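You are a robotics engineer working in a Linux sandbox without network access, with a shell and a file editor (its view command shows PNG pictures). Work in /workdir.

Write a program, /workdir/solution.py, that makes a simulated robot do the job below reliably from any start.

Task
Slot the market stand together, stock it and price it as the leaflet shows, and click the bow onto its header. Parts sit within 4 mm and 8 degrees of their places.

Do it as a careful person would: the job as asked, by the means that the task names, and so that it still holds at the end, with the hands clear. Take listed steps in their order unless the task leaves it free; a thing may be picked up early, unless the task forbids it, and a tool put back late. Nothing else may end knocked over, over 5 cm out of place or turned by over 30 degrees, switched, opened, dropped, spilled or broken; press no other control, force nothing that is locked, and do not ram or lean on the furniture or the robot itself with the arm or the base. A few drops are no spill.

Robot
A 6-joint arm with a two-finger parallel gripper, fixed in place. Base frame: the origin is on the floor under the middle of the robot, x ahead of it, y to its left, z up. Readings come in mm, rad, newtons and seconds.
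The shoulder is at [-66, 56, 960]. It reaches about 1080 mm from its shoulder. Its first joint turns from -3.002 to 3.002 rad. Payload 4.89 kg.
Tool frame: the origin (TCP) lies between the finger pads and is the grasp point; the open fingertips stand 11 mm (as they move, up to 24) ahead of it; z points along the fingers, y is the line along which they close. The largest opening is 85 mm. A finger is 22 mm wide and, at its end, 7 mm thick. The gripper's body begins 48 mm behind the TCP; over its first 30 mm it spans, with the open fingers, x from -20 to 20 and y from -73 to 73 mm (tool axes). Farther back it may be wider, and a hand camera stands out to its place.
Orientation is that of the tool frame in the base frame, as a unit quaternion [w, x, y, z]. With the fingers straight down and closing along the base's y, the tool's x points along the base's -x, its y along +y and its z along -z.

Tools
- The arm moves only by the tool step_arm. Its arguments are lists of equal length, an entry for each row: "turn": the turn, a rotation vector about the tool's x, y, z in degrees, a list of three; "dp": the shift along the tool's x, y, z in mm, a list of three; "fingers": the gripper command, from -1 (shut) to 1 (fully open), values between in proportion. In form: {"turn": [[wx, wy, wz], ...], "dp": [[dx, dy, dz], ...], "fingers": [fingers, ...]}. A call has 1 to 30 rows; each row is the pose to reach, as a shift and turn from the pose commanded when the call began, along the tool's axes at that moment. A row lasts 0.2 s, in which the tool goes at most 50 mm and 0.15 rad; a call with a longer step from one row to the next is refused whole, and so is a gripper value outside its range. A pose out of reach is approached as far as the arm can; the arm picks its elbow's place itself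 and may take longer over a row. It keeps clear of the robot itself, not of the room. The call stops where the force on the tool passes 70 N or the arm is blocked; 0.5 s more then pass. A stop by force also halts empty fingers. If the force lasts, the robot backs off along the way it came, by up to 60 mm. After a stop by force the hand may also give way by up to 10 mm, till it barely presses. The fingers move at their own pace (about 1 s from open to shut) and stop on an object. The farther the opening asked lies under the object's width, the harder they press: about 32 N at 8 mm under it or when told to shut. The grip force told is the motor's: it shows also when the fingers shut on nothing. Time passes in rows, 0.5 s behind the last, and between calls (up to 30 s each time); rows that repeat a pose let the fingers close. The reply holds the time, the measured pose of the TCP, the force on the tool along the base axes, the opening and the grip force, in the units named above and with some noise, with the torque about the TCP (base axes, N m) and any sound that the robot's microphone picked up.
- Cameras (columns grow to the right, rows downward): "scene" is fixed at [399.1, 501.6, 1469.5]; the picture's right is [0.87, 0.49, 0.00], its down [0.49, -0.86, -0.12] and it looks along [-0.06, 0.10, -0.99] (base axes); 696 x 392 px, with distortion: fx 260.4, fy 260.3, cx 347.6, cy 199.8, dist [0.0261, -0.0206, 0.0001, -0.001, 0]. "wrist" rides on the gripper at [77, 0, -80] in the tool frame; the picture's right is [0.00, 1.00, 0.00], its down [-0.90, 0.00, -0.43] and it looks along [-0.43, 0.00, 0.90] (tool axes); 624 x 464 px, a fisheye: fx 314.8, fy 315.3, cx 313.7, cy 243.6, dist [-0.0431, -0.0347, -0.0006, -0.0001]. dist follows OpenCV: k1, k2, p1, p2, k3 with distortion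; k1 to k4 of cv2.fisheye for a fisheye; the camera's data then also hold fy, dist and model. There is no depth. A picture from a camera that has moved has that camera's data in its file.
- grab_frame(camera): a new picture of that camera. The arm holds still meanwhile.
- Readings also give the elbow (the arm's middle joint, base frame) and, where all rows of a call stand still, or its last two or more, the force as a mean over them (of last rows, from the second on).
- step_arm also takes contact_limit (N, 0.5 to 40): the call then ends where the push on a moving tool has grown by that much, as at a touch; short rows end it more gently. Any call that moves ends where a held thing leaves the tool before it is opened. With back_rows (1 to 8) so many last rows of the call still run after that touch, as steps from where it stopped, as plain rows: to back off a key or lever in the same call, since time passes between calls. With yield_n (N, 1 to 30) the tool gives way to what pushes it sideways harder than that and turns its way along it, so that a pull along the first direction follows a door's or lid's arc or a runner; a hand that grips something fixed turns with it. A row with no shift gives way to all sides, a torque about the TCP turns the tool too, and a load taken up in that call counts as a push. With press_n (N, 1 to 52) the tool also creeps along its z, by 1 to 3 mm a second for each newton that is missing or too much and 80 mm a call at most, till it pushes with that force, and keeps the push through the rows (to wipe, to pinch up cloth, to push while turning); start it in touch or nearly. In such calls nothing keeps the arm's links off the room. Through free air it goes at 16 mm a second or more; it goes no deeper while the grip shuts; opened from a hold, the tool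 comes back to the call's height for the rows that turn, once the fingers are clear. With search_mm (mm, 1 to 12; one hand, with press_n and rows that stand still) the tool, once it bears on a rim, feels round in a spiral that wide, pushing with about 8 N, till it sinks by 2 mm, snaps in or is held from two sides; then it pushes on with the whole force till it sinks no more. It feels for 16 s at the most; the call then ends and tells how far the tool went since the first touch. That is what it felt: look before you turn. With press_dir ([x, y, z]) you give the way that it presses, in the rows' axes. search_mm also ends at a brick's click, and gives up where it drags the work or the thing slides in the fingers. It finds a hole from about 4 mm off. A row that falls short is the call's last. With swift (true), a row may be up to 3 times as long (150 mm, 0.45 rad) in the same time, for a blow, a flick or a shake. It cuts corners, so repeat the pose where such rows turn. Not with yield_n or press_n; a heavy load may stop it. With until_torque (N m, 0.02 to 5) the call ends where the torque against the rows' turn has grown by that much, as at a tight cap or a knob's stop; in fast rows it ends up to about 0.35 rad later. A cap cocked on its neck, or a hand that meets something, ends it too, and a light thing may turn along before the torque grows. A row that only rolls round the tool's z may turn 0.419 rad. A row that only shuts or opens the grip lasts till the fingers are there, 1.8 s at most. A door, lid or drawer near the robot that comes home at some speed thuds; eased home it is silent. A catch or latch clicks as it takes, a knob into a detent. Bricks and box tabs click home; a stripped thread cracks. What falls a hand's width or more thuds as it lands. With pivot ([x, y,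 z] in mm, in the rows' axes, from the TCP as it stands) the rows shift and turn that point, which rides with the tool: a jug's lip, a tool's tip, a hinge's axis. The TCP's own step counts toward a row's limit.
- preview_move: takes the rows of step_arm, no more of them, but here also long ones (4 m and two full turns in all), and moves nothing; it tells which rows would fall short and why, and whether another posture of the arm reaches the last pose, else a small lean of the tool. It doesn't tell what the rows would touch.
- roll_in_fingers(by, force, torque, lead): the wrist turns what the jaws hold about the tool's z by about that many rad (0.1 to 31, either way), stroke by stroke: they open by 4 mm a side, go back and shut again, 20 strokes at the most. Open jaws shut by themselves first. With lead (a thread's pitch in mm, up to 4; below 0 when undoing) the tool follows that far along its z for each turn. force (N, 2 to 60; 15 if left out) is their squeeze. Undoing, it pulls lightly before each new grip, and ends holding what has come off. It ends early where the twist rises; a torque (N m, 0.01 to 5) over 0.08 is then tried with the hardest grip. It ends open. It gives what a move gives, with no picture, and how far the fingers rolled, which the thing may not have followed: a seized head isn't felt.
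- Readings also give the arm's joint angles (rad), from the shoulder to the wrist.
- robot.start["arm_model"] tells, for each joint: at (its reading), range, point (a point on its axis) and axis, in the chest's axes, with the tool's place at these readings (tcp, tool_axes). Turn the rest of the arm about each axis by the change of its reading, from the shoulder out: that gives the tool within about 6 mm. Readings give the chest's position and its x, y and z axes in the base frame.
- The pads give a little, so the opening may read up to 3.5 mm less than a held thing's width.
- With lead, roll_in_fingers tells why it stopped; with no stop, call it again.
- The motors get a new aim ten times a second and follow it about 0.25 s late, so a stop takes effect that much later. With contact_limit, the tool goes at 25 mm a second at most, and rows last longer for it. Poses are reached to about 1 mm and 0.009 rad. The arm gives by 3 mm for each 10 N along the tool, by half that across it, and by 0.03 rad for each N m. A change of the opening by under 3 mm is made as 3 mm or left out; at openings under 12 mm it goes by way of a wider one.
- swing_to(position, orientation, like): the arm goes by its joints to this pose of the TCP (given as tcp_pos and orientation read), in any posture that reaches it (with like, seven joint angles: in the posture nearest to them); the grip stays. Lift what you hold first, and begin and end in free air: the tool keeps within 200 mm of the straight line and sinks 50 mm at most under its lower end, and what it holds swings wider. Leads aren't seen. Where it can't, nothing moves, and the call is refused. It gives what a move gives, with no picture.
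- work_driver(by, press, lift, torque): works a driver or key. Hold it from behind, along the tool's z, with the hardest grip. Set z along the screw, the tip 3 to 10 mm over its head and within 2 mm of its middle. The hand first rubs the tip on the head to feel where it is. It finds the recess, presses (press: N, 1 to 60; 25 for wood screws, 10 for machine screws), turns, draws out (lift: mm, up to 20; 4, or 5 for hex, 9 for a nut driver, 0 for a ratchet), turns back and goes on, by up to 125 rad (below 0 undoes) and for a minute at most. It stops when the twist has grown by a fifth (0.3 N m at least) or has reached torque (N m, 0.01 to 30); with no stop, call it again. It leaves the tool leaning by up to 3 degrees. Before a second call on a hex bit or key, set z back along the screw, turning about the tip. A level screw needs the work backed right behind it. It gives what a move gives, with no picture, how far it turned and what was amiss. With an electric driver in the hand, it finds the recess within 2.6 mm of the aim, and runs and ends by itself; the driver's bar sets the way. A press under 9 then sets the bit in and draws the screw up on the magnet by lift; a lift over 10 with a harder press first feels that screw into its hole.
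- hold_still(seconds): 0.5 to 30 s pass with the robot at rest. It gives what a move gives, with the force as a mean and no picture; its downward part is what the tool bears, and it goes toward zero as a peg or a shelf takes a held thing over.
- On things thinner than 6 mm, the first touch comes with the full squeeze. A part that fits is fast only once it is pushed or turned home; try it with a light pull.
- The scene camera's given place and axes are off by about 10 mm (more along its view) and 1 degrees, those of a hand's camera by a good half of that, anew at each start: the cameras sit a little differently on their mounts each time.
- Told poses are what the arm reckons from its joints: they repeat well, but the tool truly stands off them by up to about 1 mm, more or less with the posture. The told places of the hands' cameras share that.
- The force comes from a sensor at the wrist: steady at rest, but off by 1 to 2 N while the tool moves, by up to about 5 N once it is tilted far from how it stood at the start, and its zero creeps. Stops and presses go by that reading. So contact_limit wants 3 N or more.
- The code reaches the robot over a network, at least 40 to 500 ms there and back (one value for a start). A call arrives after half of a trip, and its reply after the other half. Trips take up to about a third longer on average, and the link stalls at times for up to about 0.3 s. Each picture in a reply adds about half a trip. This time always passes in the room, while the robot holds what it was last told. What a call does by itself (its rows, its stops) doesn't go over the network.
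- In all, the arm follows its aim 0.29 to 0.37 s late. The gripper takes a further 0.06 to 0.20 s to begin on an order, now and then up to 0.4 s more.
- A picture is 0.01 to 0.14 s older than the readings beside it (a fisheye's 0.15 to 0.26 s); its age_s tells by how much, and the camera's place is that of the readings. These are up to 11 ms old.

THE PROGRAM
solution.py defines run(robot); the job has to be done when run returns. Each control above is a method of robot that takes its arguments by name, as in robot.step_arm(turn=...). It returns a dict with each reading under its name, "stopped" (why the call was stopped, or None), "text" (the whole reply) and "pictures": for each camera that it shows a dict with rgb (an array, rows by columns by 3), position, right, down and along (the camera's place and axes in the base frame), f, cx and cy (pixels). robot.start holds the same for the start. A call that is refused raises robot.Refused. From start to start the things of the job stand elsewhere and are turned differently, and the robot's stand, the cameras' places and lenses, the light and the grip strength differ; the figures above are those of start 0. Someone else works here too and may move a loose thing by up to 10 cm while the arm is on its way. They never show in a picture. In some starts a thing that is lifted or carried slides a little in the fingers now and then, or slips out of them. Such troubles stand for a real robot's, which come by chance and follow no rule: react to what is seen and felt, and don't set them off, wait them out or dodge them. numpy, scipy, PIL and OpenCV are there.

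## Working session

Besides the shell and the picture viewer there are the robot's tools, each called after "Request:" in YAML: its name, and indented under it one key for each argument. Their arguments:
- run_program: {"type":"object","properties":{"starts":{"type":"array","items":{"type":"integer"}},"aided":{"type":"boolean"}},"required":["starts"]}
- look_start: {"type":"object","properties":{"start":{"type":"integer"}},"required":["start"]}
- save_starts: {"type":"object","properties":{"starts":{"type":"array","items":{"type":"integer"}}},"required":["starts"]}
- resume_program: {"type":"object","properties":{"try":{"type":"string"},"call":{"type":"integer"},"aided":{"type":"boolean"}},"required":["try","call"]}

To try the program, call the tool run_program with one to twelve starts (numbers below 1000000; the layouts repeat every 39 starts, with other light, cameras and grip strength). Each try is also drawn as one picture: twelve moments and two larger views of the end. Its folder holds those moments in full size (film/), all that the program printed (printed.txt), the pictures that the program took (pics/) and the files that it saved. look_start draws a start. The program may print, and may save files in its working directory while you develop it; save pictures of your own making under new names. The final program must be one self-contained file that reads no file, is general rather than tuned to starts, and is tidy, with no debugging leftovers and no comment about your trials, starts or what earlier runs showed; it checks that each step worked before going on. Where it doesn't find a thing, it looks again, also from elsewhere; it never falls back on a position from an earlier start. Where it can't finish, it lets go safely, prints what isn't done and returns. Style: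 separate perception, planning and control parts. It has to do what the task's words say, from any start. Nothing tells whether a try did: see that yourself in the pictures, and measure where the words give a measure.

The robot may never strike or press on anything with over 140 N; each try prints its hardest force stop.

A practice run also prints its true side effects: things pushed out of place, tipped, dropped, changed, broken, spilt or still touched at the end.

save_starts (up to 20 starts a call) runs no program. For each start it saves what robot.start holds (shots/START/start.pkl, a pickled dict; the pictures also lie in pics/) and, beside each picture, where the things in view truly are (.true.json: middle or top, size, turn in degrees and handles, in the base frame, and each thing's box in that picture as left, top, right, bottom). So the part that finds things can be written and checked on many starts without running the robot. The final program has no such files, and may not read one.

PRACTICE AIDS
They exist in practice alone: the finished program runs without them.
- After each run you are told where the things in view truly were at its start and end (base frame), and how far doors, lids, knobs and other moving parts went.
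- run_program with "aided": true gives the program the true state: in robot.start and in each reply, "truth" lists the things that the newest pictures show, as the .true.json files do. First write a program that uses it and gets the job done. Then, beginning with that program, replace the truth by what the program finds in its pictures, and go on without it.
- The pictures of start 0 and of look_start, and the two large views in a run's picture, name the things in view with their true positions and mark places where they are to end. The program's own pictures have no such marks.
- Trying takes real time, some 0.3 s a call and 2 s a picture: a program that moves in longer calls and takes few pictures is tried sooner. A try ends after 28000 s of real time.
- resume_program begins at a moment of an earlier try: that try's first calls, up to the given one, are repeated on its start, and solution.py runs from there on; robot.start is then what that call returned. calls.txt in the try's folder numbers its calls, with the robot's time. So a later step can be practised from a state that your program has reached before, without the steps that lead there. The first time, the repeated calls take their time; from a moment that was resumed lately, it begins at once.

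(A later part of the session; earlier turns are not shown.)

```bash
cd /workdir && cat src/p3.py
```

```text
# ======================================================================================
# Perception
# ======================================================================================


COLOURS = {"yellow": (0.42, 1.3, 0.17, 0.7), "orange": (0.66, 1.5, -0.17, 0.13),    # ranges of warmth and tint
           "pink": (0.1, 1.0, -1.1, -0.16), "purple": (-0.5, 0.22, -0.8, -0.22),
           "blue": (-1.1, -0.1, -0.18, 0.09), "green": (-0.2, 0.44, 0.18, 0.9), "teal": (-0.7, 0.02, 0.1, 0.4)}


def likeness(rgb, colour):
    """How well white-balanced pixels match a colour, from 0 to 1.

    Shade and light bounced off the wood change a pixel's warmth but hardly its green or magenta tint.
    """
    level = np.abs(rgb).mean(-1)
    warmth, tint = rgb @ (0.883, -0.035, -0.848) / (level + 25), rgb @ (-0.469, 1.0, -0.531) / (level + 6)
    cold, warm, magenta, green = COLOURS[colour]
    inside = np.minimum(np.minimum(warmth - cold, warm - warmth), np.minimum(tint - magenta, green - tint))
    return np.clip(inside / 0.12 + 0.5, 0, 1)


class Thing:
    """Something with a shape, and where it was last seen (None if nowhere); it is astray once it has left there."""

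    def __init__(self, name, shape, colour=None, pose=None):
        self.name, self.shape, self.colour, self.pose, self.astray = name, shape, colour, pose, False

    @property
    def middle(self):
        return apply(self.pose, self.shape.middle)

    @property
    def play(self):
        return np.array(PLAY[self.shape] if lean_of(self.pose) < 15 else LYING_PLAY, float)

    @property
    def pivot(self):
        """An upright frame at the thing's middle."""
        return shift(self.middle) @ turn(Z, yaw_of(self.pose))


def tip_depth(opening):
    """How far the fingertips stand ahead of the TCP."""
    return math.sqrt(57.1 ** 2 - (opening / 2 - 5.2) ** 2) - 32.7


def finger_boxes(opening):
    """The two fingers in the tool frame: pad, rib, and the chains of boxes that stand for their links."""
    tip, half = tip_depth(opening), opening / 2
    one = [box(-11, 11, half, half + 7.5, tip - 38, tip), box(-7, 7, half, half + 14, tip - 40, tip - 6)]
    for wide, start, end in ((19.5, (half + 7.5, tip - 44.5), (12.7, -77)),
                             (14, (half + 7.5, tip - 44.5), (half + 25.5, tip - 51)),
                             (14, (half + 25.5, tip - 51), (56 + 0.25 * min(half, 28), -64 - 0.55 * half))):
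        one += [box(-wide, wide, y - 6.5, y + 6.5, z - 6.5, z + 8.5)
                for y, z in np.linspace(start, end, 2 + int(math.dist(start, end) / 10))]
    return np.array([[b[0], min(side * b[1], side * b[4]), b[2], b[3], max(side * b[1], side * b[4]), b[5], 0]
                     for b in one for side in (1, -1)])


class Camera:
    """What has been learnt about the wrist camera: its mounting error and its colour cast."""

    def __init__(self):
        self.mount, self.white = np.eye(4), np.ones(3, np.float32)


class Picture:
    def __init__(self, data, camera, hand, opening):
        self.camera, self.hand = camera, hand
        self.fingers = np.vstack([finger_boxes(opening), box(-20, 20, -40, 40, -90, -48)]) + box(-2, 2, -2, 2, -2, 2)
        u, _, v = np.linalg.svd(np.column_stack([data["right"], data["down"], data["along"]]))
        self.told = pose_of(u @ v, data["position"])
        self.focal, self.centre = np.array([data["f"], data["fy"]]), np.array([data["cx"], data["cy"]])
        self.lens = np.r_[data["dist"][3::-1], 1]
        self.image = cv2.GaussianBlur(data["rgb"].astype(np.float32), (0, 0), 0.6)

    @property
    def pose(self):
        return self.told @ self.camera.mount

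    def pixels(self, local):
        """Where points given in the camera's frame show in the picture."""
        out = np.maximum(np.hypot(local[..., 0], local[..., 1]), 1e-9)
        off_axis = np.minimum(np.arctan2(out, local[..., 2]), 1.3)
        scale = off_axis * np.polyval(self.lens, off_axis ** 2) / out
        return local[..., :2] * scale[..., None] * self.focal + self.centre

    def project(self, points):
        return self.pixels(apply(inv(self.pose), points))

    def rays(self, pixels):
        flat = (np.asarray(pixels, float) - self.centre) / self.focal
        off_axis = bent = np.linalg.norm(flat, axis=-1, keepdims=True)
        for _ in range(12):
            off_axis = np.minimum(bent / np.polyval(self.lens, off_axis ** 2), 1.3)
        return np.concatenate([unit(flat) * np.sin(off_axis), np.cos(off_axis)], -1) @ self.pose[:3, :3].T

    def framed(self, pixels):
        return (((pixels > 4) & (pixels < np.array(self.image.shape[1::-1]) - 5)).all(-1)
                & (np.linalg.norm(pixels - self.centre, axis=-1) < 0.93 * self.focal[0]))

    def colours(self, pixels):
        pixels = np.asarray(pixels, np.float32)
        return cv2.remap(self.image, pixels[..., 0], pixels[..., 1], cv2.INTER_CUBIC, borderMode=cv2.BORDER_REPLICATE)

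    def shows(self, points, things):
        """Which points are in the picture and hidden by neither the hand nor one of the things."""
        seen, eye = self.framed(self.project(points)), self.pose[:3, 3]
        screens = [(t.pose, t.shape.solids) for t in things if t.pose is not None]
        for pose, solids in screens + [(self.hand, self.fingers)]:
            into = inv(pose)
            seen[seen] = ~blocked(apply(into, eye), apply(into, points[seen]), solids)
        return seen


class Edges:
    """The colour edges that a picture has near a thing's outline, and how they tie to its pose."""

    PEAKS = 4

    def __init__(self, picture, thing, things, reach, pivot):
        to_camera = inv(picture.pose) @ thing.pose
        samples = thing.shape.outline(inv(to_camera)[:3, 3])
        samples = samples[picture.shows(apply(thing.pose, samples[:, :3]), things)]
        local = apply(to_camera, samples[:, :3])
        pixels = picture.pixels(local)
        slope = np.stack([(picture.pixels(local + 0.01 * axis) - pixels) / 0.01 for axis in (X, Y, Z)], -1)
        tangent = np.einsum("nij,nj->ni", slope, samples[:, 3:6] @ to_camera[:3, :3].T)
        tangent = unit(tangent)
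        normal = tangent[:, ::-1] * (1, -1)
        by_camera = np.einsum("ni,nij->nj", normal, slope)
        to_pivot = inv(pivot) @ picture.pose
        by_pivot = by_camera @ to_pivot[:3, :3].T
        self.by_pose = np.hstack([by_pivot, np.radians(np.cross(apply(to_pivot, local), by_pivot))])
        self.by_mount = -np.hstack([by_camera, np.radians(np.cross(local, by_camera))])
        self.samples, self.pixels, self.normal = samples, pixels, normal
        self.offsets = self.weights = np.zeros((len(samples), self.PEAKS))
        if len(samples):
            darker = np.sign((by_camera @ to_camera[:3, :3] * samples[:, 6:]).sum(1))
            self.measure(picture, pixels, tangent, normal, darker, thing, reach)

    def measure(self, picture, pixels, tangent, normal, darker, thing, reach):
        steps = np.arange(-2 * int(reach) - 6, 2 * int(reach) + 7) / 2
        scan = pixels[:, None] + steps[:, None] * normal[:, None]
        profile = sum(picture.colours(scan + side * tangent[:, None]) for side in (-1, 0, 1)) / 3
        light = (np.abs(profile) / 255) ** 2.2
        strength = np.linalg.norm(light[:, 2:] - light[:, :-2], axis=2)
        before, at, after = strength[:, 1:-3], strength[:, 2:-2], strength[:, 3:-1]
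        change = (profile[:, 4:-2] - profile[:, 2:-4]) / (profile[:, 3:-3].mean(2, keepdims=True) + 30)
        contrast = (change ** 2).sum(2)
        weight = contrast / (contrast + 0.045 ** 2) * (at > before) * (at >= after)
        weight *= change.sum(2) * darker[:, None] <= 0
        if thing.colour:
            own = likeness(profile / picture.camera.white, thing.colour)
            own[self.samples[:, 2] > thing.shape.cap + 1] = 1
            weight *= 0.3 + 0.7 * np.maximum(own[:, :-6], own[:, 6:])
        place = steps[3:-3] + 0.25 * (after - before) / np.maximum(2 * at - before - after, 1e-9)
        best = np.argsort(-weight / (1 + (steps[3:-3] / reach) ** 2), 1)[:, :self.PEAKS]
        self.offsets = np.clip(np.take_along_axis(place, best, 1), -2 * reach, 2 * reach)
        self.weights = np.take_along_axis(weight, best, 1)


def agree(slopes, offsets, weights, pull, guesses, widths):
    """Robust least squares from several guesses at once: the best step and each sample's support.

    The unknowns are scaled so that their prior has unit spread; pull is where that prior lies.
    """
    steps, slopes = np.asarray(guesses, np.float32), slopes.astype(np.float32)
    offsets, weights = offsets.astype(np.float32), weights.astype(np.float32)
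    squares = (slopes[:, :, None] * slopes[:, None]).reshape(len(slopes), -1)
    size = slopes.shape[1]
    for width in widths:
        misses = offsets - (steps @ slopes.T)[..., None]
        support = weights * np.exp(-0.5 * (misses / width) ** 2)
        pick = support.argmax(2)[..., None]
        miss, support = (np.take_along_axis(a, pick, 2)[..., 0] for a in (misses, support))
        score = support.sum(1) - 0.5 * ((steps - pull) ** 2).sum(1)
        trust = support / max(width, 0.9) ** 2
        stiffness = (trust @ squares).reshape(-1, size, size) + np.eye(size)
        force = (trust * miss) @ slopes + pull - steps
        steps = steps + np.linalg.solve(stiffness, force[..., None])[..., 0].astype(np.float32)
    return steps[score.argmax()].astype(float), support[score.argmax()]


def fit(group, pictures, things, spread, pivot=None):
    """Moves a rigid group of things onto the edges in the pictures; returns the share of its outline found.

    spread holds the expected error of the pose: three shifts and three turns about the pivot.
    The edges of one picture err together, so they count as only a few samples against that.
    """
    pivot = group[0].pivot if pivot is None else pivot
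    spread, pull, support = np.array(spread, float), np.zeros(6), np.zeros(1)
    random, shape = np.random.default_rng(0), group[0].shape
    nearest = min(np.linalg.norm(group[0].middle - picture.pose[:3, 3]) for picture in pictures)
    stray = max(spread[:3].max(), math.radians(spread[3:].max()) * (shape.high - shape.middle).max())
    reach = np.clip(2.5 * stray * pictures[0].focal[0] / nearest, 4, 24)
    for count, scale, far, worth, widths in ((60, 1.2, reach, 50, (3, 2, 1.5, 1, 1)),
                                             (20, 0.6, reach, 40, (2, 1.5, 1, 1)), (0, 0, 3, 12, (1, 0.7, 0.7, 0.7))):
        edges = [Edges(picture, thing, things, far, pivot) for picture in pictures for thing in group]
        slopes, offsets, weights = (np.vstack([getattr(e, key) for e in edges])
                                    for key in ("by_pose", "offsets", "weights"))
        if len(slopes) < 12:
            return 0.0
        guesses = np.vstack([np.zeros(6), scale * random.standard_normal((count, 6)) * (spread > 0)])
        share = min(1, worth * len(pictures) / len(slopes))
        step, support = agree(slopes * spread, offsets, share * weights, pull, guesses, widths)
        for thing in group:
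            thing.pose = pivot @ twist(step * spread) @ inv(pivot) @ thing.pose
        pivot, pull = pivot @ twist(step * spread), pull - step
    return float(support.mean() / share)


def calibrate(camera, pictures, marks, things):
    """Finds the camera's mounting error together with the poses of flat things seen in all pictures."""
    spread = np.r_[[6, 6, 9, 0.7, 0.7, 0.7], np.tile([4, 4, 0, 0, 0, 1], len(marks))]
    random = np.random.default_rng(0)
    for count, reach, widths in ((60, 20, (8, 5, 4, 3, 2, 1.5)), (20, 10, (4, 3, 2, 1.5)), (0, 4, (1.5, 1, 0.7)),
                                 (0, 3, (0.7, 0.7, 0.7))):
        slopes, offsets, weights = [], [], []
        for picture, (k, mark) in itertools.product(pictures, enumerate(marks, 1)):
            edges = Edges(picture, mark, things, reach, mark.pose)
            rows = np.zeros((len(edges.offsets), len(spread)))
            rows[:, :6], rows[:, 6 * k:6 * k + 6] = edges.by_mount, edges.by_pose
            slopes.append(rows * spread)
            offsets.append(edges.offsets)
            weights.append(edges.weights)
        guesses = np.vstack([0 * spread, reach / 20 * random.standard_normal((count, len(spread)))])
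        step, support = agree(np.vstack(slopes), np.vstack(offsets), np.vstack(weights), 0, guesses, widths)
        step = (step * spread).reshape(-1, 6)
        camera.mount = camera.mount @ twist(step[0])
        for mark, own in zip(marks, step[1:]):
            mark.pose = mark.pose @ twist(own)
    return float(support.mean())


def balance_white(camera, pictures, shelves, things):
    """Takes the camera's colour cast from the white shelves, where they are not overexposed."""
    spots = np.vstack([apply(shelf.pose, [(x, y, 14.5) for x in (-101, -52, 0, 52, 101) for y in (-21, 21)])
                       for shelf in shelves])
    seen = np.vstack([picture.colours(picture.project(spots)[None])[0][picture.shows(spots, things)]
                      for picture in pictures])
    white = np.median(seen[seen.max(1) <= max(235, np.percentile(seen.max(1), 10))], 0)
    camera.white = white / white.mean()


def plane_grid(frame, cells, cell):
    """The points of a square grid in the frame's level plane."""
    ticks = (np.arange(cells) - cells // 2) * cell
    return apply(frame, np.stack(np.meshgrid(ticks, ticks, [0]), -1)[:, :, 0])


def in_view(picture, grid, things):
    coarse = grid[2::4, 2::4]
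    seen = picture.shows(coarse.reshape(-1, 3), things).reshape(coarse.shape[:2])
    return cv2.resize(cv2.erode(seen.astype(np.float32), np.ones((2, 2))), grid.shape[1::-1])


def find_outline(shape, pictures, frame, yaws, count, things=()):
    """The best places, apart from each other, for a flat shape whose top lies in the frame's plane."""
    cells, cell = 512, 3.0
    grid, field, views = plane_grid(frame, cells, cell), 0, 0.5
    for picture in pictures:
        image = np.log(picture.colours(picture.project(grid)).clip(0) + 20)
        doubled = ((np.gradient(image, axis=1) + 1j * np.gradient(image, axis=0)) ** 2).sum(2)
        seen = in_view(picture, grid, things)
        field, views = field + seen * doubled / (np.abs(doubled) + 0.01), views + seen
    spectrum = np.fft.fft2(ndimage.gaussian_filter(field / views, 0.8))
    top = np.median(shape.edges[:, 2])
    edges = shape.edges[(np.abs(shape.edges[:, 5]) < 0.1) & (np.abs(shape.edges[:, 2] - top) < 7)]
    scores = []
    for yaw in yaws:
        spots, tangents = apply(turn(Z, yaw), edges[:, :3]), apply(turn(Z, yaw), edges[:, 3:6])
        template = np.zeros((cells, cells), complex)
        np.add.at(template, tuple(np.round(spots[:, 1::-1] / cell).astype(int).T), -(tangents @ (1, 1j, 0)) ** 2)
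        scores.append(np.fft.ifft2(spectrum * np.fft.fft2(template).conj()).real.astype(np.float32) / len(edges))
    scores, turns, found = np.max(scores, 0), np.argmax(scores, 0), []
    for _ in range(count):
        best = np.unravel_index(scores.argmax(), scores.shape)
        pose = pose_of(frame[:3, :3], grid[best] - top * Z) @ turn(Z, yaws[turns[best]])
        found.append((scores[best], pose))
        scores[(np.abs(apply(inv(pose), grid)[..., :2]) < 0.85 * (shape.high - shape.low)[:2]).all(2)] = -1
    return found


def coverage(thing, pictures, things):
    """How much of the thing, where it should show, has its colour; None if it shows too little."""
    spots, others = apply(thing.pose, thing.shape.spots[thing.shape.coloured]), [t for t in things if t is not thing]
    seen = np.concatenate([likeness(picture.colours(picture.project(spots)[None])[0] / picture.camera.white,
                                    thing.colour)[picture.shows(spots, others)] for picture in pictures])
    return float(seen.mean()) if len(seen) > len(spots) / 3 else None


def silhouette(picture, pose, hulls):
    cover = np.zeros(picture.image.shape[:2], np.uint8)
    for hull in hulls:
        cv2.fillConvexPoly(cover, cv2.convexHull(picture.project(apply(pose, hull)).round().astype(np.int32)), 1)
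    return cover > 0


def evidence(picture, colour, things):
    """A map of where the picture speaks for (above zero) or against a thing of this colour."""
    votes = likeness(picture.image / picture.camera.white, colour) - 0.3
    screens = [(t.pose, t.shape.hulls, t.colour == colour or t.shape is LEAFLET) for t in things
               if t.pose is not None and t.shape not in (BASE, TRAY)]
    for pose, hulls, alike in screens + [(picture.hand, [surface_points(b, 20) for b in picture.fingers], False)]:
        cover = silhouette(picture, pose, hulls)
        votes[cover] = -0.1 if alike else votes[cover].clip(0)
    votes[~picture.framed(np.indices(votes.shape[::-1]).T)] = 0
    return cv2.GaussianBlur(votes.astype(np.float32), (0, 0), 1)


def rests(shape, step=12):
    """The ways in which a shape may stand or lie on a level surface, with its middle over the origin."""
    tips = (0, 90) if shape.walls else (-90, 90)
    poses = [turn(Z, yaw) @ turn(X, tip) @ shift(-shape.middle)
             for tip in tips for yaw in range(0, 360 if tip else 1, step)]
    return np.array([shift(0, 0, -apply(pose, shape.skin)[:, 2].min()) @ pose for pose in poses])


def colour_guesses(shape, pictures, maps, ground, count):
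    """The poses, apart from each other, in which the shape lies best within the evidence for it."""

    def votes(points):
        pixels = [picture.project(points).round().astype(int) for picture in pictures]
        return sum(image[at[..., 1].clip(0, len(image) - 1), at[..., 0].clip(0, len(image.T) - 1)]
                   for image, at in zip(maps, pixels))

    lift = (shape.high - shape.low).min() / 2
    ground = ground[np.argsort(-votes(ground[:, None] + np.outer((0.5, 1, 1.5), lift * Z)).sum(1))[:400]]
    poses = np.array([shift(spot) for spot in ground]) @ rests(shape)[:, None]
    scores = np.concatenate([votes(apply_all(some, shape.spots[:40])) @ np.where(shape.coloured[:40], 1, -1)
                             for some in poses])
    poses, guesses = np.vstack(poses), []
    for _ in range(count):
        guesses.append(poses[scores.argmax()])
        scores[np.abs(apply_all(poses - guesses[-1], shape.spots[:8])).max((1, 2)) < 22] = -np.inf
    return guesses


def find_coloured(thing, pictures, things, ground, guesses=()):
    """Gives a thing the pose that best explains the pictures; returns the share of its outline found.

    ground holds the points on which it may rest, guesses some poses to try beside those.
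    """
    thing.pose, shape, trials = None, thing.shape, []
    maps = [evidence(picture, thing.colour, things) for picture in pictures]
    for thing.pose in list(guesses) + colour_guesses(shape, pictures, maps, ground, 10 if shape is BOW else 5):
        upright = lean_of(thing.pose) < 1
        if shape is BOW and not upright:
            fit([thing], pictures, things, (4, 4, 3, 5, 5, 6))
        support = fit([thing], pictures, things, thing.play)
        explained = sum(image[silhouette(picture, thing.pose, shape.hulls)].sum()
                        for picture, image in zip(pictures, maps))
        trials.append((support * max(explained, 0) * (1.2 if upright else 1), support, thing.pose))
    _, support, thing.pose = max(trials, key=lambda trial: trial[0])
    return support


class Scene:
    """What is known of the things on the table."""

    def __init__(self):
        self.camera = Camera()
        self.base, self.tray, self.leaflet = Thing("base", BASE), Thing("tray", TRAY), Thing("leaflet", LEAFLET)
        self.places = leaflet_places(self.base)
        self.parts = [Thing(place.name, place.shape, place.colour) for place in self.places]
        self.things = [self.base, self.tray, self.leaflet] + self.parts

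    @property
    def stand(self):
        return [self.base] + [place.part for place in self.places if place.part]

    def loose(self, *shapes):
        """The parts that are not yet in the stand, of these shapes and in their order."""
        return [part for shape in shapes for part in self.parts if part.shape is shape and part not in self.stand]

    def racks(self, shape):
        """The tray's places for this shape that no other part takes up."""
        poses = [self.tray.pose @ rack for rack in RACKS.get(shape, ())]
        return [pose for pose in poses
                if all(part.pose is None or distance(part.pose, pose) > 12 for part in self.parts)]

    def sockets(self, shape):
        """The free places in the stand that a shape fits into, and for the bow its stub."""
        return [place.pose for place in self.places
                if (place.shape is shape or place.shape.walls and shape.walls) and place.part is None
                and all(support.part for support in place.supports)] + (self.racks(BOW) if shape is BOW else [])

    def find_base_and_tray(self, pictures, frame):
        """Sets both, with what the tray's racks may hold and a leaflet close behind; returns whether they show."""
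        yaws = range(-45, 46, 2)
        [(score, base)] = find_outline(BASE, pictures, frame @ shift(0, 0, 18), yaws, 1)
        trays = [found for found in find_outline(TRAY, pictures, frame @ shift(0, 0, 16), yaws, 3)
                 if distance(found[1], base) > 250]
        note('base/tray', score, [t[0] for t in trays])  #DEV
        if score < 0.28 or not trays or trays[0][0] < 0.2:
            return False
        self.base.pose, self.tray.pose = base, at_height(trays[0][1], TABLE)
        self.leaflet.pose = base @ shift(-215, 125, 0)
        for part in self.loose(SIDE, STRIP, HEADER):
            part.pose = None
            part.pose = self.racks(part.shape)[0]
        return True

    def find_leaflet(self, pictures):
        """Places the leaflet, which the arm must keep clear of; unless it shows, it is taken to be close."""
        trials = [(0.4, self.leaflet.pose)]
        for back, yaw in itertools.product((125, 150, 175), (0, -4, 4)):
            self.leaflet.pose = self.base.pose @ turn(Z, yaw) @ shift(-215, back, 0)
            trials.append((fit([self.leaflet], pictures, self.things, (12, 10, 0, 0, 0, 2)), self.leaflet.pose))
        support, self.leaflet.pose = max(trials, key=lambda trial: trial[0])
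        note('leaflet', support, show(self.leaflet.pose, self.base.pose), self.camera.white)  #DEV

    def find_shelves(self, pictures):
        """Looks for the loose shelves that have no pose, at the heights of their rails, the base and the table."""
        yaws = [yaw + flip for yaw in range(-44, 45, 2) for flip in (0, 180)]
        for height in (30, 14):
            lost = [part for part in self.loose(SHELF) if part.pose is None]
            frame = at_height(self.base.pose, TABLE + height)
            for _, pose in find_outline(SHELF, pictures, frame, yaws, 5) if lost else ():
                if lost and all(t.pose is None or distance(t.pose, pose) > 40 for t in self.parts if t.shape is SHELF):
                    lost[0].pose = pose
                    if fit(lost[:1], pictures, self.things, (5, 5, 0, 0, 0, 2)) > 0.45:
                        lost.pop(0)
                    else:
                        lost[0].pose = None

    def confirm(self, thing, pictures, scale=1.0):
        """Refines the pose of a thing at rest; if the pictures don't show it there, it is left as it was."""
        before = thing.pose
        support = fit([thing], pictures, self.things, scale * thing.play)
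        colour = coverage(thing, pictures, self.things) if thing.colour else None
        note('  confirm', thing.name, '%.2f' % support, colour and round(colour, 2), show(thing.pose, before))  #DEV
        if support > 0.25 and (colour is None or colour > 0.3):
            return True
        thing.pose = before
        return False

    def find_in_racks(self, part, pictures):
        """Tries the free racks for a part, first those where most of its colour shows."""
        part.pose, trials = None, []
        for part.pose in self.racks(part.shape):
            trials.append((part.colour and coverage(part, pictures, self.things) or 0, part.pose))
        for _, part.pose in sorted(trials, key=lambda trial: -trial[0]):
            if self.confirm(part, pictures):
                return True
        part.pose = None
        return False

    def search(self, part, pictures, ground):
        """Looks for a part wherever it may be; returns whether it was found."""
        part.pose = None
        if part.shape is SHELF:
            self.find_shelves(pictures)
        elif (part.shape is BOW or not self.find_in_racks(part, pictures)) and part.colour:
            support = find_coloured(part, pictures, self.things, ground, self.sockets(part.shape))
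            colour = coverage(part, pictures, self.things) or 0
            note('  search', part.name, '%.2f %.2f' % (support, colour), show(part.pose, self.tray.pose))  #DEV
            if support < 0.3 or colour < 0.35:
                part.pose = None
            elif part.shape.walls and lean_of(part.pose) < 1:
                part.pose = pose_of(self.tray.pose[:3, :3], part.pose[:3, 3])
        return part.pose is not None

    def fit_in_hand(self, part, picture, opening):
        """Measures how a part has slid and swung between the pads; returns the share of its outline found.

        A pose far from the expected one has to fit clearly better to be believed.
        """
        shape = clip_shape(17.6 * opening / 78) if part.shape is BOW else part.shape
        others, bite = [t for t in self.things if t is not part], picture.hand @ shift(0, 0, tip_depth(opening) - 9)
        swing, trials = 0.7 if part.shape.high.max() > 100 else 3, []
        for slide, scale, doubt in ((0, 1, 0), (0, 3, 0.12), (8, 1.7, 0.18), (16, 1.7, 0.18)):
            if not slide or trials[0][0] < 0.42:
                seen = Thing(part.name, shape, part.colour, shift(-slide * Z) @ part.pose)
                spread = (1.5 * scale, 0.4, 2 * scale, 0.4, swing * scale, 0.4)
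                trials.append((fit([seen], [picture], others + [seen], spread, bite), doubt, seen.pose))
        support, _, pose = max(trials, key=lambda trial: trial[0] - trial[1])
        note('  in hand %.2f' % support, show(inv(bite) @ pose @ inv(part.pose) @ bite), *['%.2f' % t[0] for t in trials])  #DEV
        part.pose = pose if support > 0.25 else part.pose
        return support

    def audit(self, pictures, held=None):
        """Marks the goods and cards whose colour is gone from where they stood; returns whether there are any."""
        for part in self.parts:
            if (part.shape.walls or part.shape is CARD) and part.pose is not None and part is not held:
                colour = coverage(part, pictures, self.things)
                if colour is not None and colour < 0.22:
                    note('SET astray', part.name, colour)  #DEV
                    self.lose(part)
        return any(part.astray for part in self.parts)

    def lose(self, part):
        part.astray = True
        for place in self.places:
            place.part = None if place.part is part else place.part

    @property
    def tray_load(self):
        """The tray and the loose parts on it."""
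        return [self.tray] + [part for part in self.loose(*PLAY) if part.pose is not None
                              and (np.abs(apply(inv(self.tray.pose), part.middle)[:2]) < TRAY.high[:2] + 5).all()]

    def track_tray(self, pictures):
        """Follows the tray, with what it holds, if the pictures clearly show it elsewhere."""
        seen, trials = Thing("tray", TRAY), []
        things = [t for t in self.things if t is not self.tray] + [seen]
        for x, y in ((0, 0), *itertools.product((-30, 0, 30), repeat=2)):
            if not trials or trials[0][0] < 0.4:
                seen.pose = self.tray.pose @ shift(x, y, 0)
                support = fit([seen], pictures, things, (12, 12, 0, 0, 0, 3) if trials else (2, 2, 0, 0, 0, 0.5))
                trials.append((support - 0.15 * bool(trials), seen.pose))
        support, pose = max(trials, key=lambda trial: trial[0])
        note('  tray', np.array([t[0] for t in trials]) * 100, show(pose, self.tray.pose))  #DEV
        if support > 0.3 and (distance(pose, self.tray.pose) > 4 or angle(pose, self.tray.pose) > 2):
            motion = pose @ inv(self.tray.pose)
            for thing in self.tray_load:
                thing.pose = motion @ thing.pose

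    def track_stand(self, pictures, scale=1.0):
        fit(self.stand, pictures, self.things, scale * np.array((1.5, 1.5, 0, 0, 0, 0.4)))

    def misfit(self, part, place, pictures):
        """How far a part is from its place, in mm and degrees; None if the pictures don't show it near there."""
        support = fit([part], pictures, self.things, (2, 2, 2, 3, 3, 3) if part.shape.high[0] < 50 and part.shape is not SIDE
                      else (2, 2, 2, 2, 1, 1))
        colour = coverage(part, pictures, self.things) if part.colour else None
        note('  misfit', part.name, '%.2f' % support, colour and round(colour, 2), show(part.pose, place.pose))  #DEV
        if support < 0.25 or (colour is not None and colour < 0.3):
            return None
        off = inv(place.pose) @ part.pose
        turned = lean_of(off) if part.shape.walls else min(angle(off, turn(Z, yaw)) for yaw in (0, 180))
        return float(np.linalg.norm(apply(off, part.shape.middle) - part.shape.middle)), turned
```

```bash
cd /workdir && cat src/p5.py && sed -n 1,330p src/p6.py
```

```text
# ======================================================================================
# Control
# ======================================================================================


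class Setback(Exception):
    """A step went wrong in a way that another try may mend."""


class Arm:
    """Moves the tool through poses and keeps the latest readings."""

    def __init__(self, robot):
        self.robot, self.snaps = robot, 0
        self.read(robot.start)
        self.aim, self.arrivals, self.opening = self.pose, 1, self.width

    def read(self, reply):
        w, x, y, z = reply["orientation"]
        self.pose = pose_of(Rotation.from_quat([x, y, z, w]).as_matrix(), reply["tcp_pos"])
        self.width, self.text = reply["grip_width"], reply["text"]
        self.snaps += "snap" in self.text
        self.force = np.array(reply.get("mean force", reply["wrist_force"]), float)

    def rows(self, poses, **options):
        """One call of step_arm; returns why it was stopped, if it was."""
        try:
            reply = self.robot.step_arm(turn=[rotation_between(self.aim, pose).tolist() for pose in poses],
                                        dp=[(inv(self.aim) @ pose)[:3, 3].tolist() for pose in poses],
                                        fingers=[float(np.clip(self.opening / 42.5 - 1, -1, 1))] * len(poses), **options)
        except self.robot.Refused as refusal:
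            raise Setback(f"a move was refused ({refusal})")
        self.read(reply)
        if reply["stopped"] or "press_n" in options or distance(self.pose, poses[-1]) > 12:
            self.aim, self.arrivals = self.pose, 0
        else:
            self.aim = poses[-1]
        return reply["stopped"]

    def follow(self, poses, stride=45, **options):
        """Goes through the poses in straight lines; returns why it was stopped, if it was."""
        rows, last = [], self.aim
        for pose in poses:
            count = max(1, math.ceil(distance(last, pose) / stride), math.ceil(angle(last, pose) / 8))
            rows += [blend(last, pose, (k + 1) / count) for k in range(count)]
            last = pose
        for start in range(0, len(rows), 30):
            stopped = self.rows(rows[start:start + 30], **options)
            if stopped:
                return stopped
            if "out of reach" in self.text:
                return "out of reach"
        return None

    def settle(self):
        """Comes to rest in free air, where the readings tell which pose is really commanded."""
        self.rows([self.aim])
        self.arrivals += 1
        self.aim = blend(self.aim, self.pose, max(1 / self.arrivals, 0.15))

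    def set_fingers(self, opening):
        self.opening = opening
        self.rows([self.aim])
class Worker:
    """Looks, takes, carries and seats, keeping the scene up to date."""

    def __init__(self, robot):
        self.robot, self.arm, self.scene = robot, Arm(robot), Scene()
        self.held = self.grip = self.gripped = self.origin = self.tray_home = None
        self.failed_grasps = []

    def terrain(self, *without):
        scene = self.scene
        return Terrain(scene.base, scene.tray, [t for t in scene.things if t is not self.held and t not in without])

    # ---- moving and looking ----

    def check_grip(self, stopped=None):
        """Keeps the held part's pose up to date; the fingertips draw it along as their opening changes."""
        part, width = self.held, self.arm.width
        if part is None:
            return
        if "left the tool" in (stopped or "") or width < self.gripped - 5 - HANDLING[part.shape].give:
            part.pose, self.held = self.arm.pose @ inv(self.grip), None
            note('DROP', part.name, show(part.pose, self.scene.base.pose))  #DEV
            self.scene.lose(part)
            raise Setback("it slipped out of the fingers")
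        self.grip, self.gripped = self.grip @ shift(0, 0, tip_depth(self.gripped) - tip_depth(width)), width
        part.pose = self.arm.pose @ inv(self.grip)

    def go(self, poses, stride=30, **options):
        stopped = self.arm.follow(poses, stride, **options)
        self.check_grip(stopped)
        if stopped and "as much as was asked" not in stopped:
            raise Setback(stopped)
        return bool(stopped)

    def travel(self, goal, opening=None):
        """Goes over everything to a pose. A held part comes down at the end as gently as if it might touch."""
        arm, terrain = self.arm, self.terrain()
        load = apply(inv(self.grip), self.held.shape.skin) if self.held else None
        for sag in (14, 7, 0) if self.held else (0,):
            path = route(arm.aim, goal, terrain, max(arm.width, opening or 0), load, sag)
            if path is not None:
                break
        else:
            raise Setback("there is no free way")
        if self.held:
            self.go(path[:1], 14)
            self.go(path[1:-1], 24)
            if self.go(path[-1:], 6, contact_limit=8):
                raise Setback("it met something on the way")
        else:
            self.go(path[:1], 30)
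            arm.opening = arm.opening if opening is None else opening
            self.go(path[1:], 45)

    def look(self):
        self.arm.settle()
        self.check_grip()
        data = self.robot.grab_frame(camera="wrist")["pictures"]["wrist"]
        return Picture(data, self.scene.camera, self.arm.pose, self.arm.width)

    def look_at(self, views):
        """Pictures from those of the views (spot, span, heading, slant) that the arm can take."""
        pictures = []
        for view in views:
            pose = viewpoint(*view, self.terrain())
            if pose is not None:
                self.travel(pose, 85)
                pictures.append(self.look())
        if not pictures:
            raise Setback("there is no place to look from")
        return pictures

    def overview(self, bearing):
        """Pictures from high above the table, on both sides of a bearing; and a frame on the table there."""
        spots = [apply(turn(Z, bearing + side), (750, 0, TABLE)) for side in (18, 0, -18)]
        pictures = []
        for spot in spots:
            pose = viewpoint(spot, 540, 0, 15)
            ends = np.linspace(*[np.r_[inv(facing(p[:3, 3]))[1, 3], yaw_of(facing(p[:3, 3])), p[2, 3], attitude(p)]
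                                 for p in (self.arm.aim, pose)], 9)[1:]
            arc = np.array([apply(turn(Z, yaw), (0, -out, z)) for out, yaw, z in ends[:, :3]])
            self.go(attitude_poses(arc, ends[:, 3:]), 45)
            pictures.append(self.look())
        return pictures, facing(spots[1])

    def survey(self):
        """Finds the kit, calibrates the camera on it, and finds its parts."""
        scene, watch = self.scene, self.robot.start["pictures"]["scene"]
        self.arm.opening = 85
        self.go([at_height(self.arm.aim, max(self.arm.aim[2, 3], 1150))])
        aimed = watch["position"] + watch["along"] * (TABLE - watch["position"][2]) / watch["along"][2]
        for further in (0, 35, -35, 70, -70):
            bearing = float(np.clip(yaw_of(facing(aimed)) + 90 + further, -120, 120))
            pictures, frame = self.overview(bearing)
            if scene.find_base_and_tray(pictures, frame):
                break
        else:
            raise Setback("the base and the tray were not found")
        if abs(yaw_of(facing(scene.base.middle)) + 90 - bearing) > 12:
            pictures, frame = self.overview(yaw_of(facing(scene.base.middle)) + 90)
            scene.find_base_and_tray(pictures, frame)
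        base, tray = scene.base.pose, scene.tray.pose
        on_tray = self.look_at([(apply(tray, (30, -10, 20)), 400, 0, 15), (apply(tray, (30, -30, 20)), 400, -60, 10),
                                (apply(tray, (30, -60, 20)), 330, 0, 30)])
        on_base = self.look_at([(apply(base, (0, 0, 18)), 380, -80, 5), (apply(base, (-40, -20, 18)), 290, 0, 15),
                                (apply(base, (-40, -20, 18)), 340, 70, 5), (apply(base, (-150, 160, 50)), 380, 0, 50)])
        pictures += on_tray + on_base
        support = calibrate(scene.camera, pictures, [scene.base, scene.tray], scene.things)
        note('calibrate', support, show(scene.camera.mount))  #DEV
        scene.find_shelves(pictures)
        shelves = [part for part in scene.loose(SHELF) if part.pose is not None]
        if not shelves:
            raise Setback("the shelves were not found")
        among = np.mean([shelf.middle for shelf in shelves], 0)
        on_shelves = self.look_at([(among, 330, 0, 15), (among, 330, 70, 10)])
        scene.find_shelves(on_base + on_shelves)
        shelves = [part for part in scene.loose(SHELF) if part.pose is not None]
        support = calibrate(scene.camera, on_tray + on_base + on_shelves, [scene.base] + shelves, scene.things)
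        note('calibrate', support, show(scene.camera.mount), len(shelves))  #DEV
        if support < 0.55:
            raise Setback("the camera could not be calibrated")
        balance_white(scene.camera, on_base + on_shelves, shelves, scene.things)
        scene.find_leaflet(pictures + on_shelves)
        fit([scene.tray], on_tray, scene.things, (4, 4, 0, 0, 0, 2))
        ground = self.terrain(*scene.parts).ground(scene.tray.middle, 260)
        for part in scene.loose(SIDE):
            scene.search(part, on_tray + on_base, ground)
        for part in scene.loose(HEADER, STRIP, CARD, BOW, CANDLE, FIZZER, LOTION):
            scene.search(part, on_tray, ground)
        self.tray_home = scene.tray.pose

    def find(self, part):
        """Looks for a part that isn't where it was expected: near there first, then all over the table."""
        scene = self.scene
        last = scene.tray.middle if part.pose is None else part.middle
        near = np.r_[last[:2], self.terrain(part).height(last).clip(TABLE, TABLE + 120)]
        across = [apply(scene.base.pose, (x, -30, 20)) for x in (-300, 0, 300)]
        for views, centre, reach in (([(near, 330, 0, 15), (near, 330, -50, 5), (near, 300, 50, 35)], near, 200),
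                                     ([(spot, 420, 0, 25) for spot in across], across[1], 650),
                                     ([(spot, 380, 70, 0) for spot in across[::-1]], across[1], 650)):
            pictures = self.look_at(views)
            part.pose, part.astray = None, False
            scene.track_tray(pictures)
            scene.audit(pictures)
            if scene.search(part, pictures, self.terrain(*scene.loose(*PLAY)).ground(centre, reach)):
                spot = part.middle
                pictures = self.look_at([(spot, 220, 0, 10), (spot, 220, -60, 5), (spot, 220, 40, 40)])
                if scene.search(part, pictures, self.terrain(*scene.loose(*PLAY)).ground(spot, 60)):
                    return

    def round_up(self, wanted=()):
        """Finds the parts that are astray, and those of the wanted ones that are missing or lie at a slant."""
        for part in [*wanted, *(part for part in self.scene.parts if part not in wanted)]:
            if part.astray or part in wanted and (part.pose is None or lean_of(part.pose) > 15):
                self.find(part)

    # ---- taking and putting ----

    def take(self, part, plan):
        """Brings the fingers round a part and shuts them on it."""
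        arm, scene = self.arm, self.scene

        def grasp():
            return part.pose @ leaning(plan.lean) @ plan.grip

        planned = grasp()
        rise = float(np.clip(self.terrain().lift(planned, hand_points(int(plan.opening), plan.width), 8), 20, 45))
        self.travel(raised(planned, rise), plan.opening)
        above = self.look()
        if not scene.confirm(part, [above]):
            scene.lose(part)
            raise Setback("it is not where it was seen")
        if distance(grasp(), planned) > 8 or scene.audit([above], part):
            raise Setback("things have been moved")
        self.go([raised(grasp(), rise - 3)])
        self.go([grasp()], 6, contact_limit=5)
        if distance(arm.pose, grasp()) > 4:
            self.failed_grasps.append(grasp())
            self.back_out(part, rise, "the fingers met something")
        close, planned = self.look(), grasp()
        if not scene.confirm(part, [close], 0.6) or distance(grasp(), planned) > 4:
            self.back_out(part, rise, "it has been moved")
        scene.confirm(part, [above, close], 0.4)
        give = HANDLING[part.shape].give
        arm.opening = plan.width if give else 0
        arm.rows([grasp()])
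        arm.settle()
        note('  gripped', part.name, arm.width, show(arm.pose, grasp()))  #DEV
        if not -5 < arm.width - plan.width < 3 + give:
            self.failed_grasps.append(grasp())
            arm.set_fingers(plan.opening)
            self.back_out(part, rise, "the fingers did not get it")
        off = inv(grasp()) @ arm.pose
        self.grip = plan.grip @ twist(np.r_[off[:3, 3], rotation_between(np.eye(4), off)] * (1, 0, 1, 0, 1, 0))
        self.held, self.gripped, self.origin = part, arm.width, part.pose

    def back_out(self, part, rise, reason):
        self.scene.lose(part)
        self.go([raised(self.arm.pose, rise)])
        raise Setback(reason)

    def let_go(self, part):
        self.held = None
        self.arm.set_fingers(release_opening(self.arm.width + HANDLING[part.shape].give))

    def lower(self, goal, force):
        """Goes straight down till the push has grown by so much; returns the height left above the goal."""
        self.go([at_height(self.arm.aim, goal[2, 3] - 3 - 0.3 * force)], 4, contact_limit=force)
        return self.arm.pose[2, 3] - goal[2, 3]

    def put_back(self):
        """Returns the held part to where it was taken from; failing that, sets it down where it is."""
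        part, goal = self.held, self.origin @ self.grip
        try:
            self.travel(raised(goal, HANDLING[part.shape].entry + 8))
            if self.lower(goal, 4) > 3:
                self.wiggle(goal, 3 * goal[:3, 1], 4)
        except Setback:
            if self.held:
                self.arm.follow([at_height(self.arm.aim, TABLE)], 4, contact_limit=4)
        self.let_go(part)
        self.scene.lose(part)

    def wiggle(self, goal, way, force):
        """Presses down lightly while rocking to and fro; returns the height left above the goal."""
        centre = at_height(goal, self.arm.aim[2, 3])
        poses = [shift(share * way) @ centre for share in (0, 0.5, 1, 0.5, 0, -0.5, -1, -0.5, 0)]
        self.check_grip(self.arm.rows(poses, press_n=force, press_dir=(-self.arm.aim[2, :3]).tolist()))
        return self.arm.pose[2, 3] - goal[2, 3]

    def sight(self, place=None, least=0.0):
        """Measures the held part, and what it goes onto, in one picture; so much of its outline has to show."""
        picture, scene, part = self.look(), self.scene, self.held
        if scene.fit_in_hand(part, picture, self.arm.width) < least:
            raise Setback("it has shifted in the fingers")
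        self.grip = inv(part.pose) @ self.arm.pose
        if place:
            before = place.pose
            scene.track_stand([picture], 0.5)
            for support in place.supports:
                scene.confirm(support.part, [picture], 0.25)
            note('  place moved', show(place.pose, before))  #DEV

    def hover(self, goal, height):
        """Comes to rest over a goal, feeling its way there, and ends with a small step down."""
        if self.go([raised(goal, height + 1)], 6, contact_limit=6):
            self.go([raised(self.arm.aim, 6)], 6)
        self.arm.settle()
        self.go([raised(self.arm.aim, -1)])

    def seat(self, place, variant):
        """Feels the held part into its place and pushes it home."""
        handling = HANDLING[place.shape]
        for attempt, (x, y) in enumerate([(0, 0), (0, 0), (0, 1.5), (0, -1.5), (1.5, 0), (-1.5, 0), (0, 3), (0, -3)]):
            if attempt % 3 == 1:
                self.sight(place)
            goal = place.pose @ shift(x, y, 0) @ variant @ self.grip
            self.hover(goal, handling.entry + 4)
            left = self.lower(goal, 4)
            note('  seat', attempt, 'left %.1f' % left, self.arm.force)  #DEV
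            for way in (place.pose[:3, 1], place.pose[:3, 0]):
                if left > handling.home:
                    left = self.wiggle(goal, 2.5 * way, 4)
                    note('    wiggle %.1f' % left, self.arm.force)  #DEV
            if left < handling.home + 4.5:
                left = self.lower(goal, handling.push - 4)
                note('    firm %.1f' % left, self.arm.force)  #DEV
            if left < handling.home + 0.4 * attempt:
                return
            self.go([raised(self.arm.aim, max(handling.entry - left, 0) + 6)], 10)
        raise Setback("it does not go into its place")

    def click(self, place, variant):
        """Probes for the header's edge with the bow's clip, and pushes till the clip snaps."""
        handling, snaps = HANDLING[BOW], self.arm.snaps
        for attempt, y in enumerate((0, 0, 1.3, -1.3, 2.6, -2.6, 3.9, -3.9, 5.2, -5.2)):
            if attempt % 3 == 1:
                self.sight(place, 0.3)
            goal = place.pose @ shift(0, y, 0) @ variant @ self.grip
            self.hover(goal, handling.entry + 4)
            left = self.lower(goal, 3)
            note('  seat', attempt, 'left %.1f' % left, self.arm.force)  #DEV
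            if handling.home < left < handling.entry - 1:
                left = self.wiggle(goal, 2 * place.pose[:3, 1], 4)
                note('    wiggle %.1f' % left, self.arm.force)  #DEV
            for along in (0, 0, 1.5, -1.5, 3, -3) if left < handling.entry - 3 else ():
                if self.arm.snaps == snaps:
                    spot = shift(along * place.pose[:3, 0]) @ goal
                    self.go([at_height(self.arm.aim, goal[2, 3] + left + 2), raised(spot, left + 2)], 4)
                    left = max(self.lower(spot, handling.push), 1)
                    note('    firm %.1f' % (self.arm.pose[2, 3] - goal[2, 3]), self.arm.force, 'click', along)  #DEV
            if self.arm.snaps > snaps:
                return
            self.go([raised(self.arm.aim, max(handling.entry - left, 0) + 6)], 10)
        raise Setback("it does not click on")

    def slide(self, handle, group, way):
        """Slides a group of things over the table by one of them."""
        plan = plan_move(handle, handle.pose, [(shift(way) @ handle.pose, 0)], self.terrain(handle), self.failed_grasps)
        if plan is None:
            raise Setback("there is no way to take it")
        note('PULL', handle.name, way, 'cost %.1f' % plan.cost)  #DEV
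        self.take(handle, plan)
        start, poses, self.held = self.arm.pose, [thing.pose for thing in group], None
        self.arm.follow([shift(way) @ start], 4, contact_limit=25)
        for thing, pose in zip(group, poses):
            thing.pose = shift((self.arm.pose - start)[:3, 3] * (1, 1, 0)) @ pose
        self.let_go(handle)
        spot, before = group[0].middle, group[0].pose
        pictures = self.look_at([(spot, 330, 0, 15), (spot, 330, -60, 10)])
        for scale in (4, 1):
            support = fit(group, pictures, self.scene.things, scale * np.array((1.5, 1.5, 0, 0, 0, 0.5)))
        note('  pulled', support, show(group[0].pose, poses[0]), show(group[0].pose, before))  #DEV

    def bring_within_reach(self, place):
        """Before a place is filled, pulls the stand by a shelf or the tray by a card holder, if a board needs that."""
        scene, by_stand = self.scene, place.shape is SHELF
        wanted = next(other for other in scene.places if other.shape is (HEADER if by_stand else place.shape))
        boards, shelves = scene.loose(wanted.shape), [part for part in scene.stand if part.shape is SHELF]
        self.round_up(boards)
        if not boards or boards[0].pose is None or lean_of(boards[0].pose) > 15:
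            return
        terrain = Terrain(scene.base, scene.tray, [scene.leaflet])
        stand, tray = plan_pulls(boards[0], wanted, terrain, (0, 20, 40) if by_stand and shelves else (0,))
        if stand:
            self.slide(shelves[0], scene.stand, -stand * scene.base.pose[:3, 1])
        elif not by_stand and tray:
            self.slide(scene.tray, scene.tray_load, -tray * scene.tray.pose[:3, 1])

    def return_tray(self):
```

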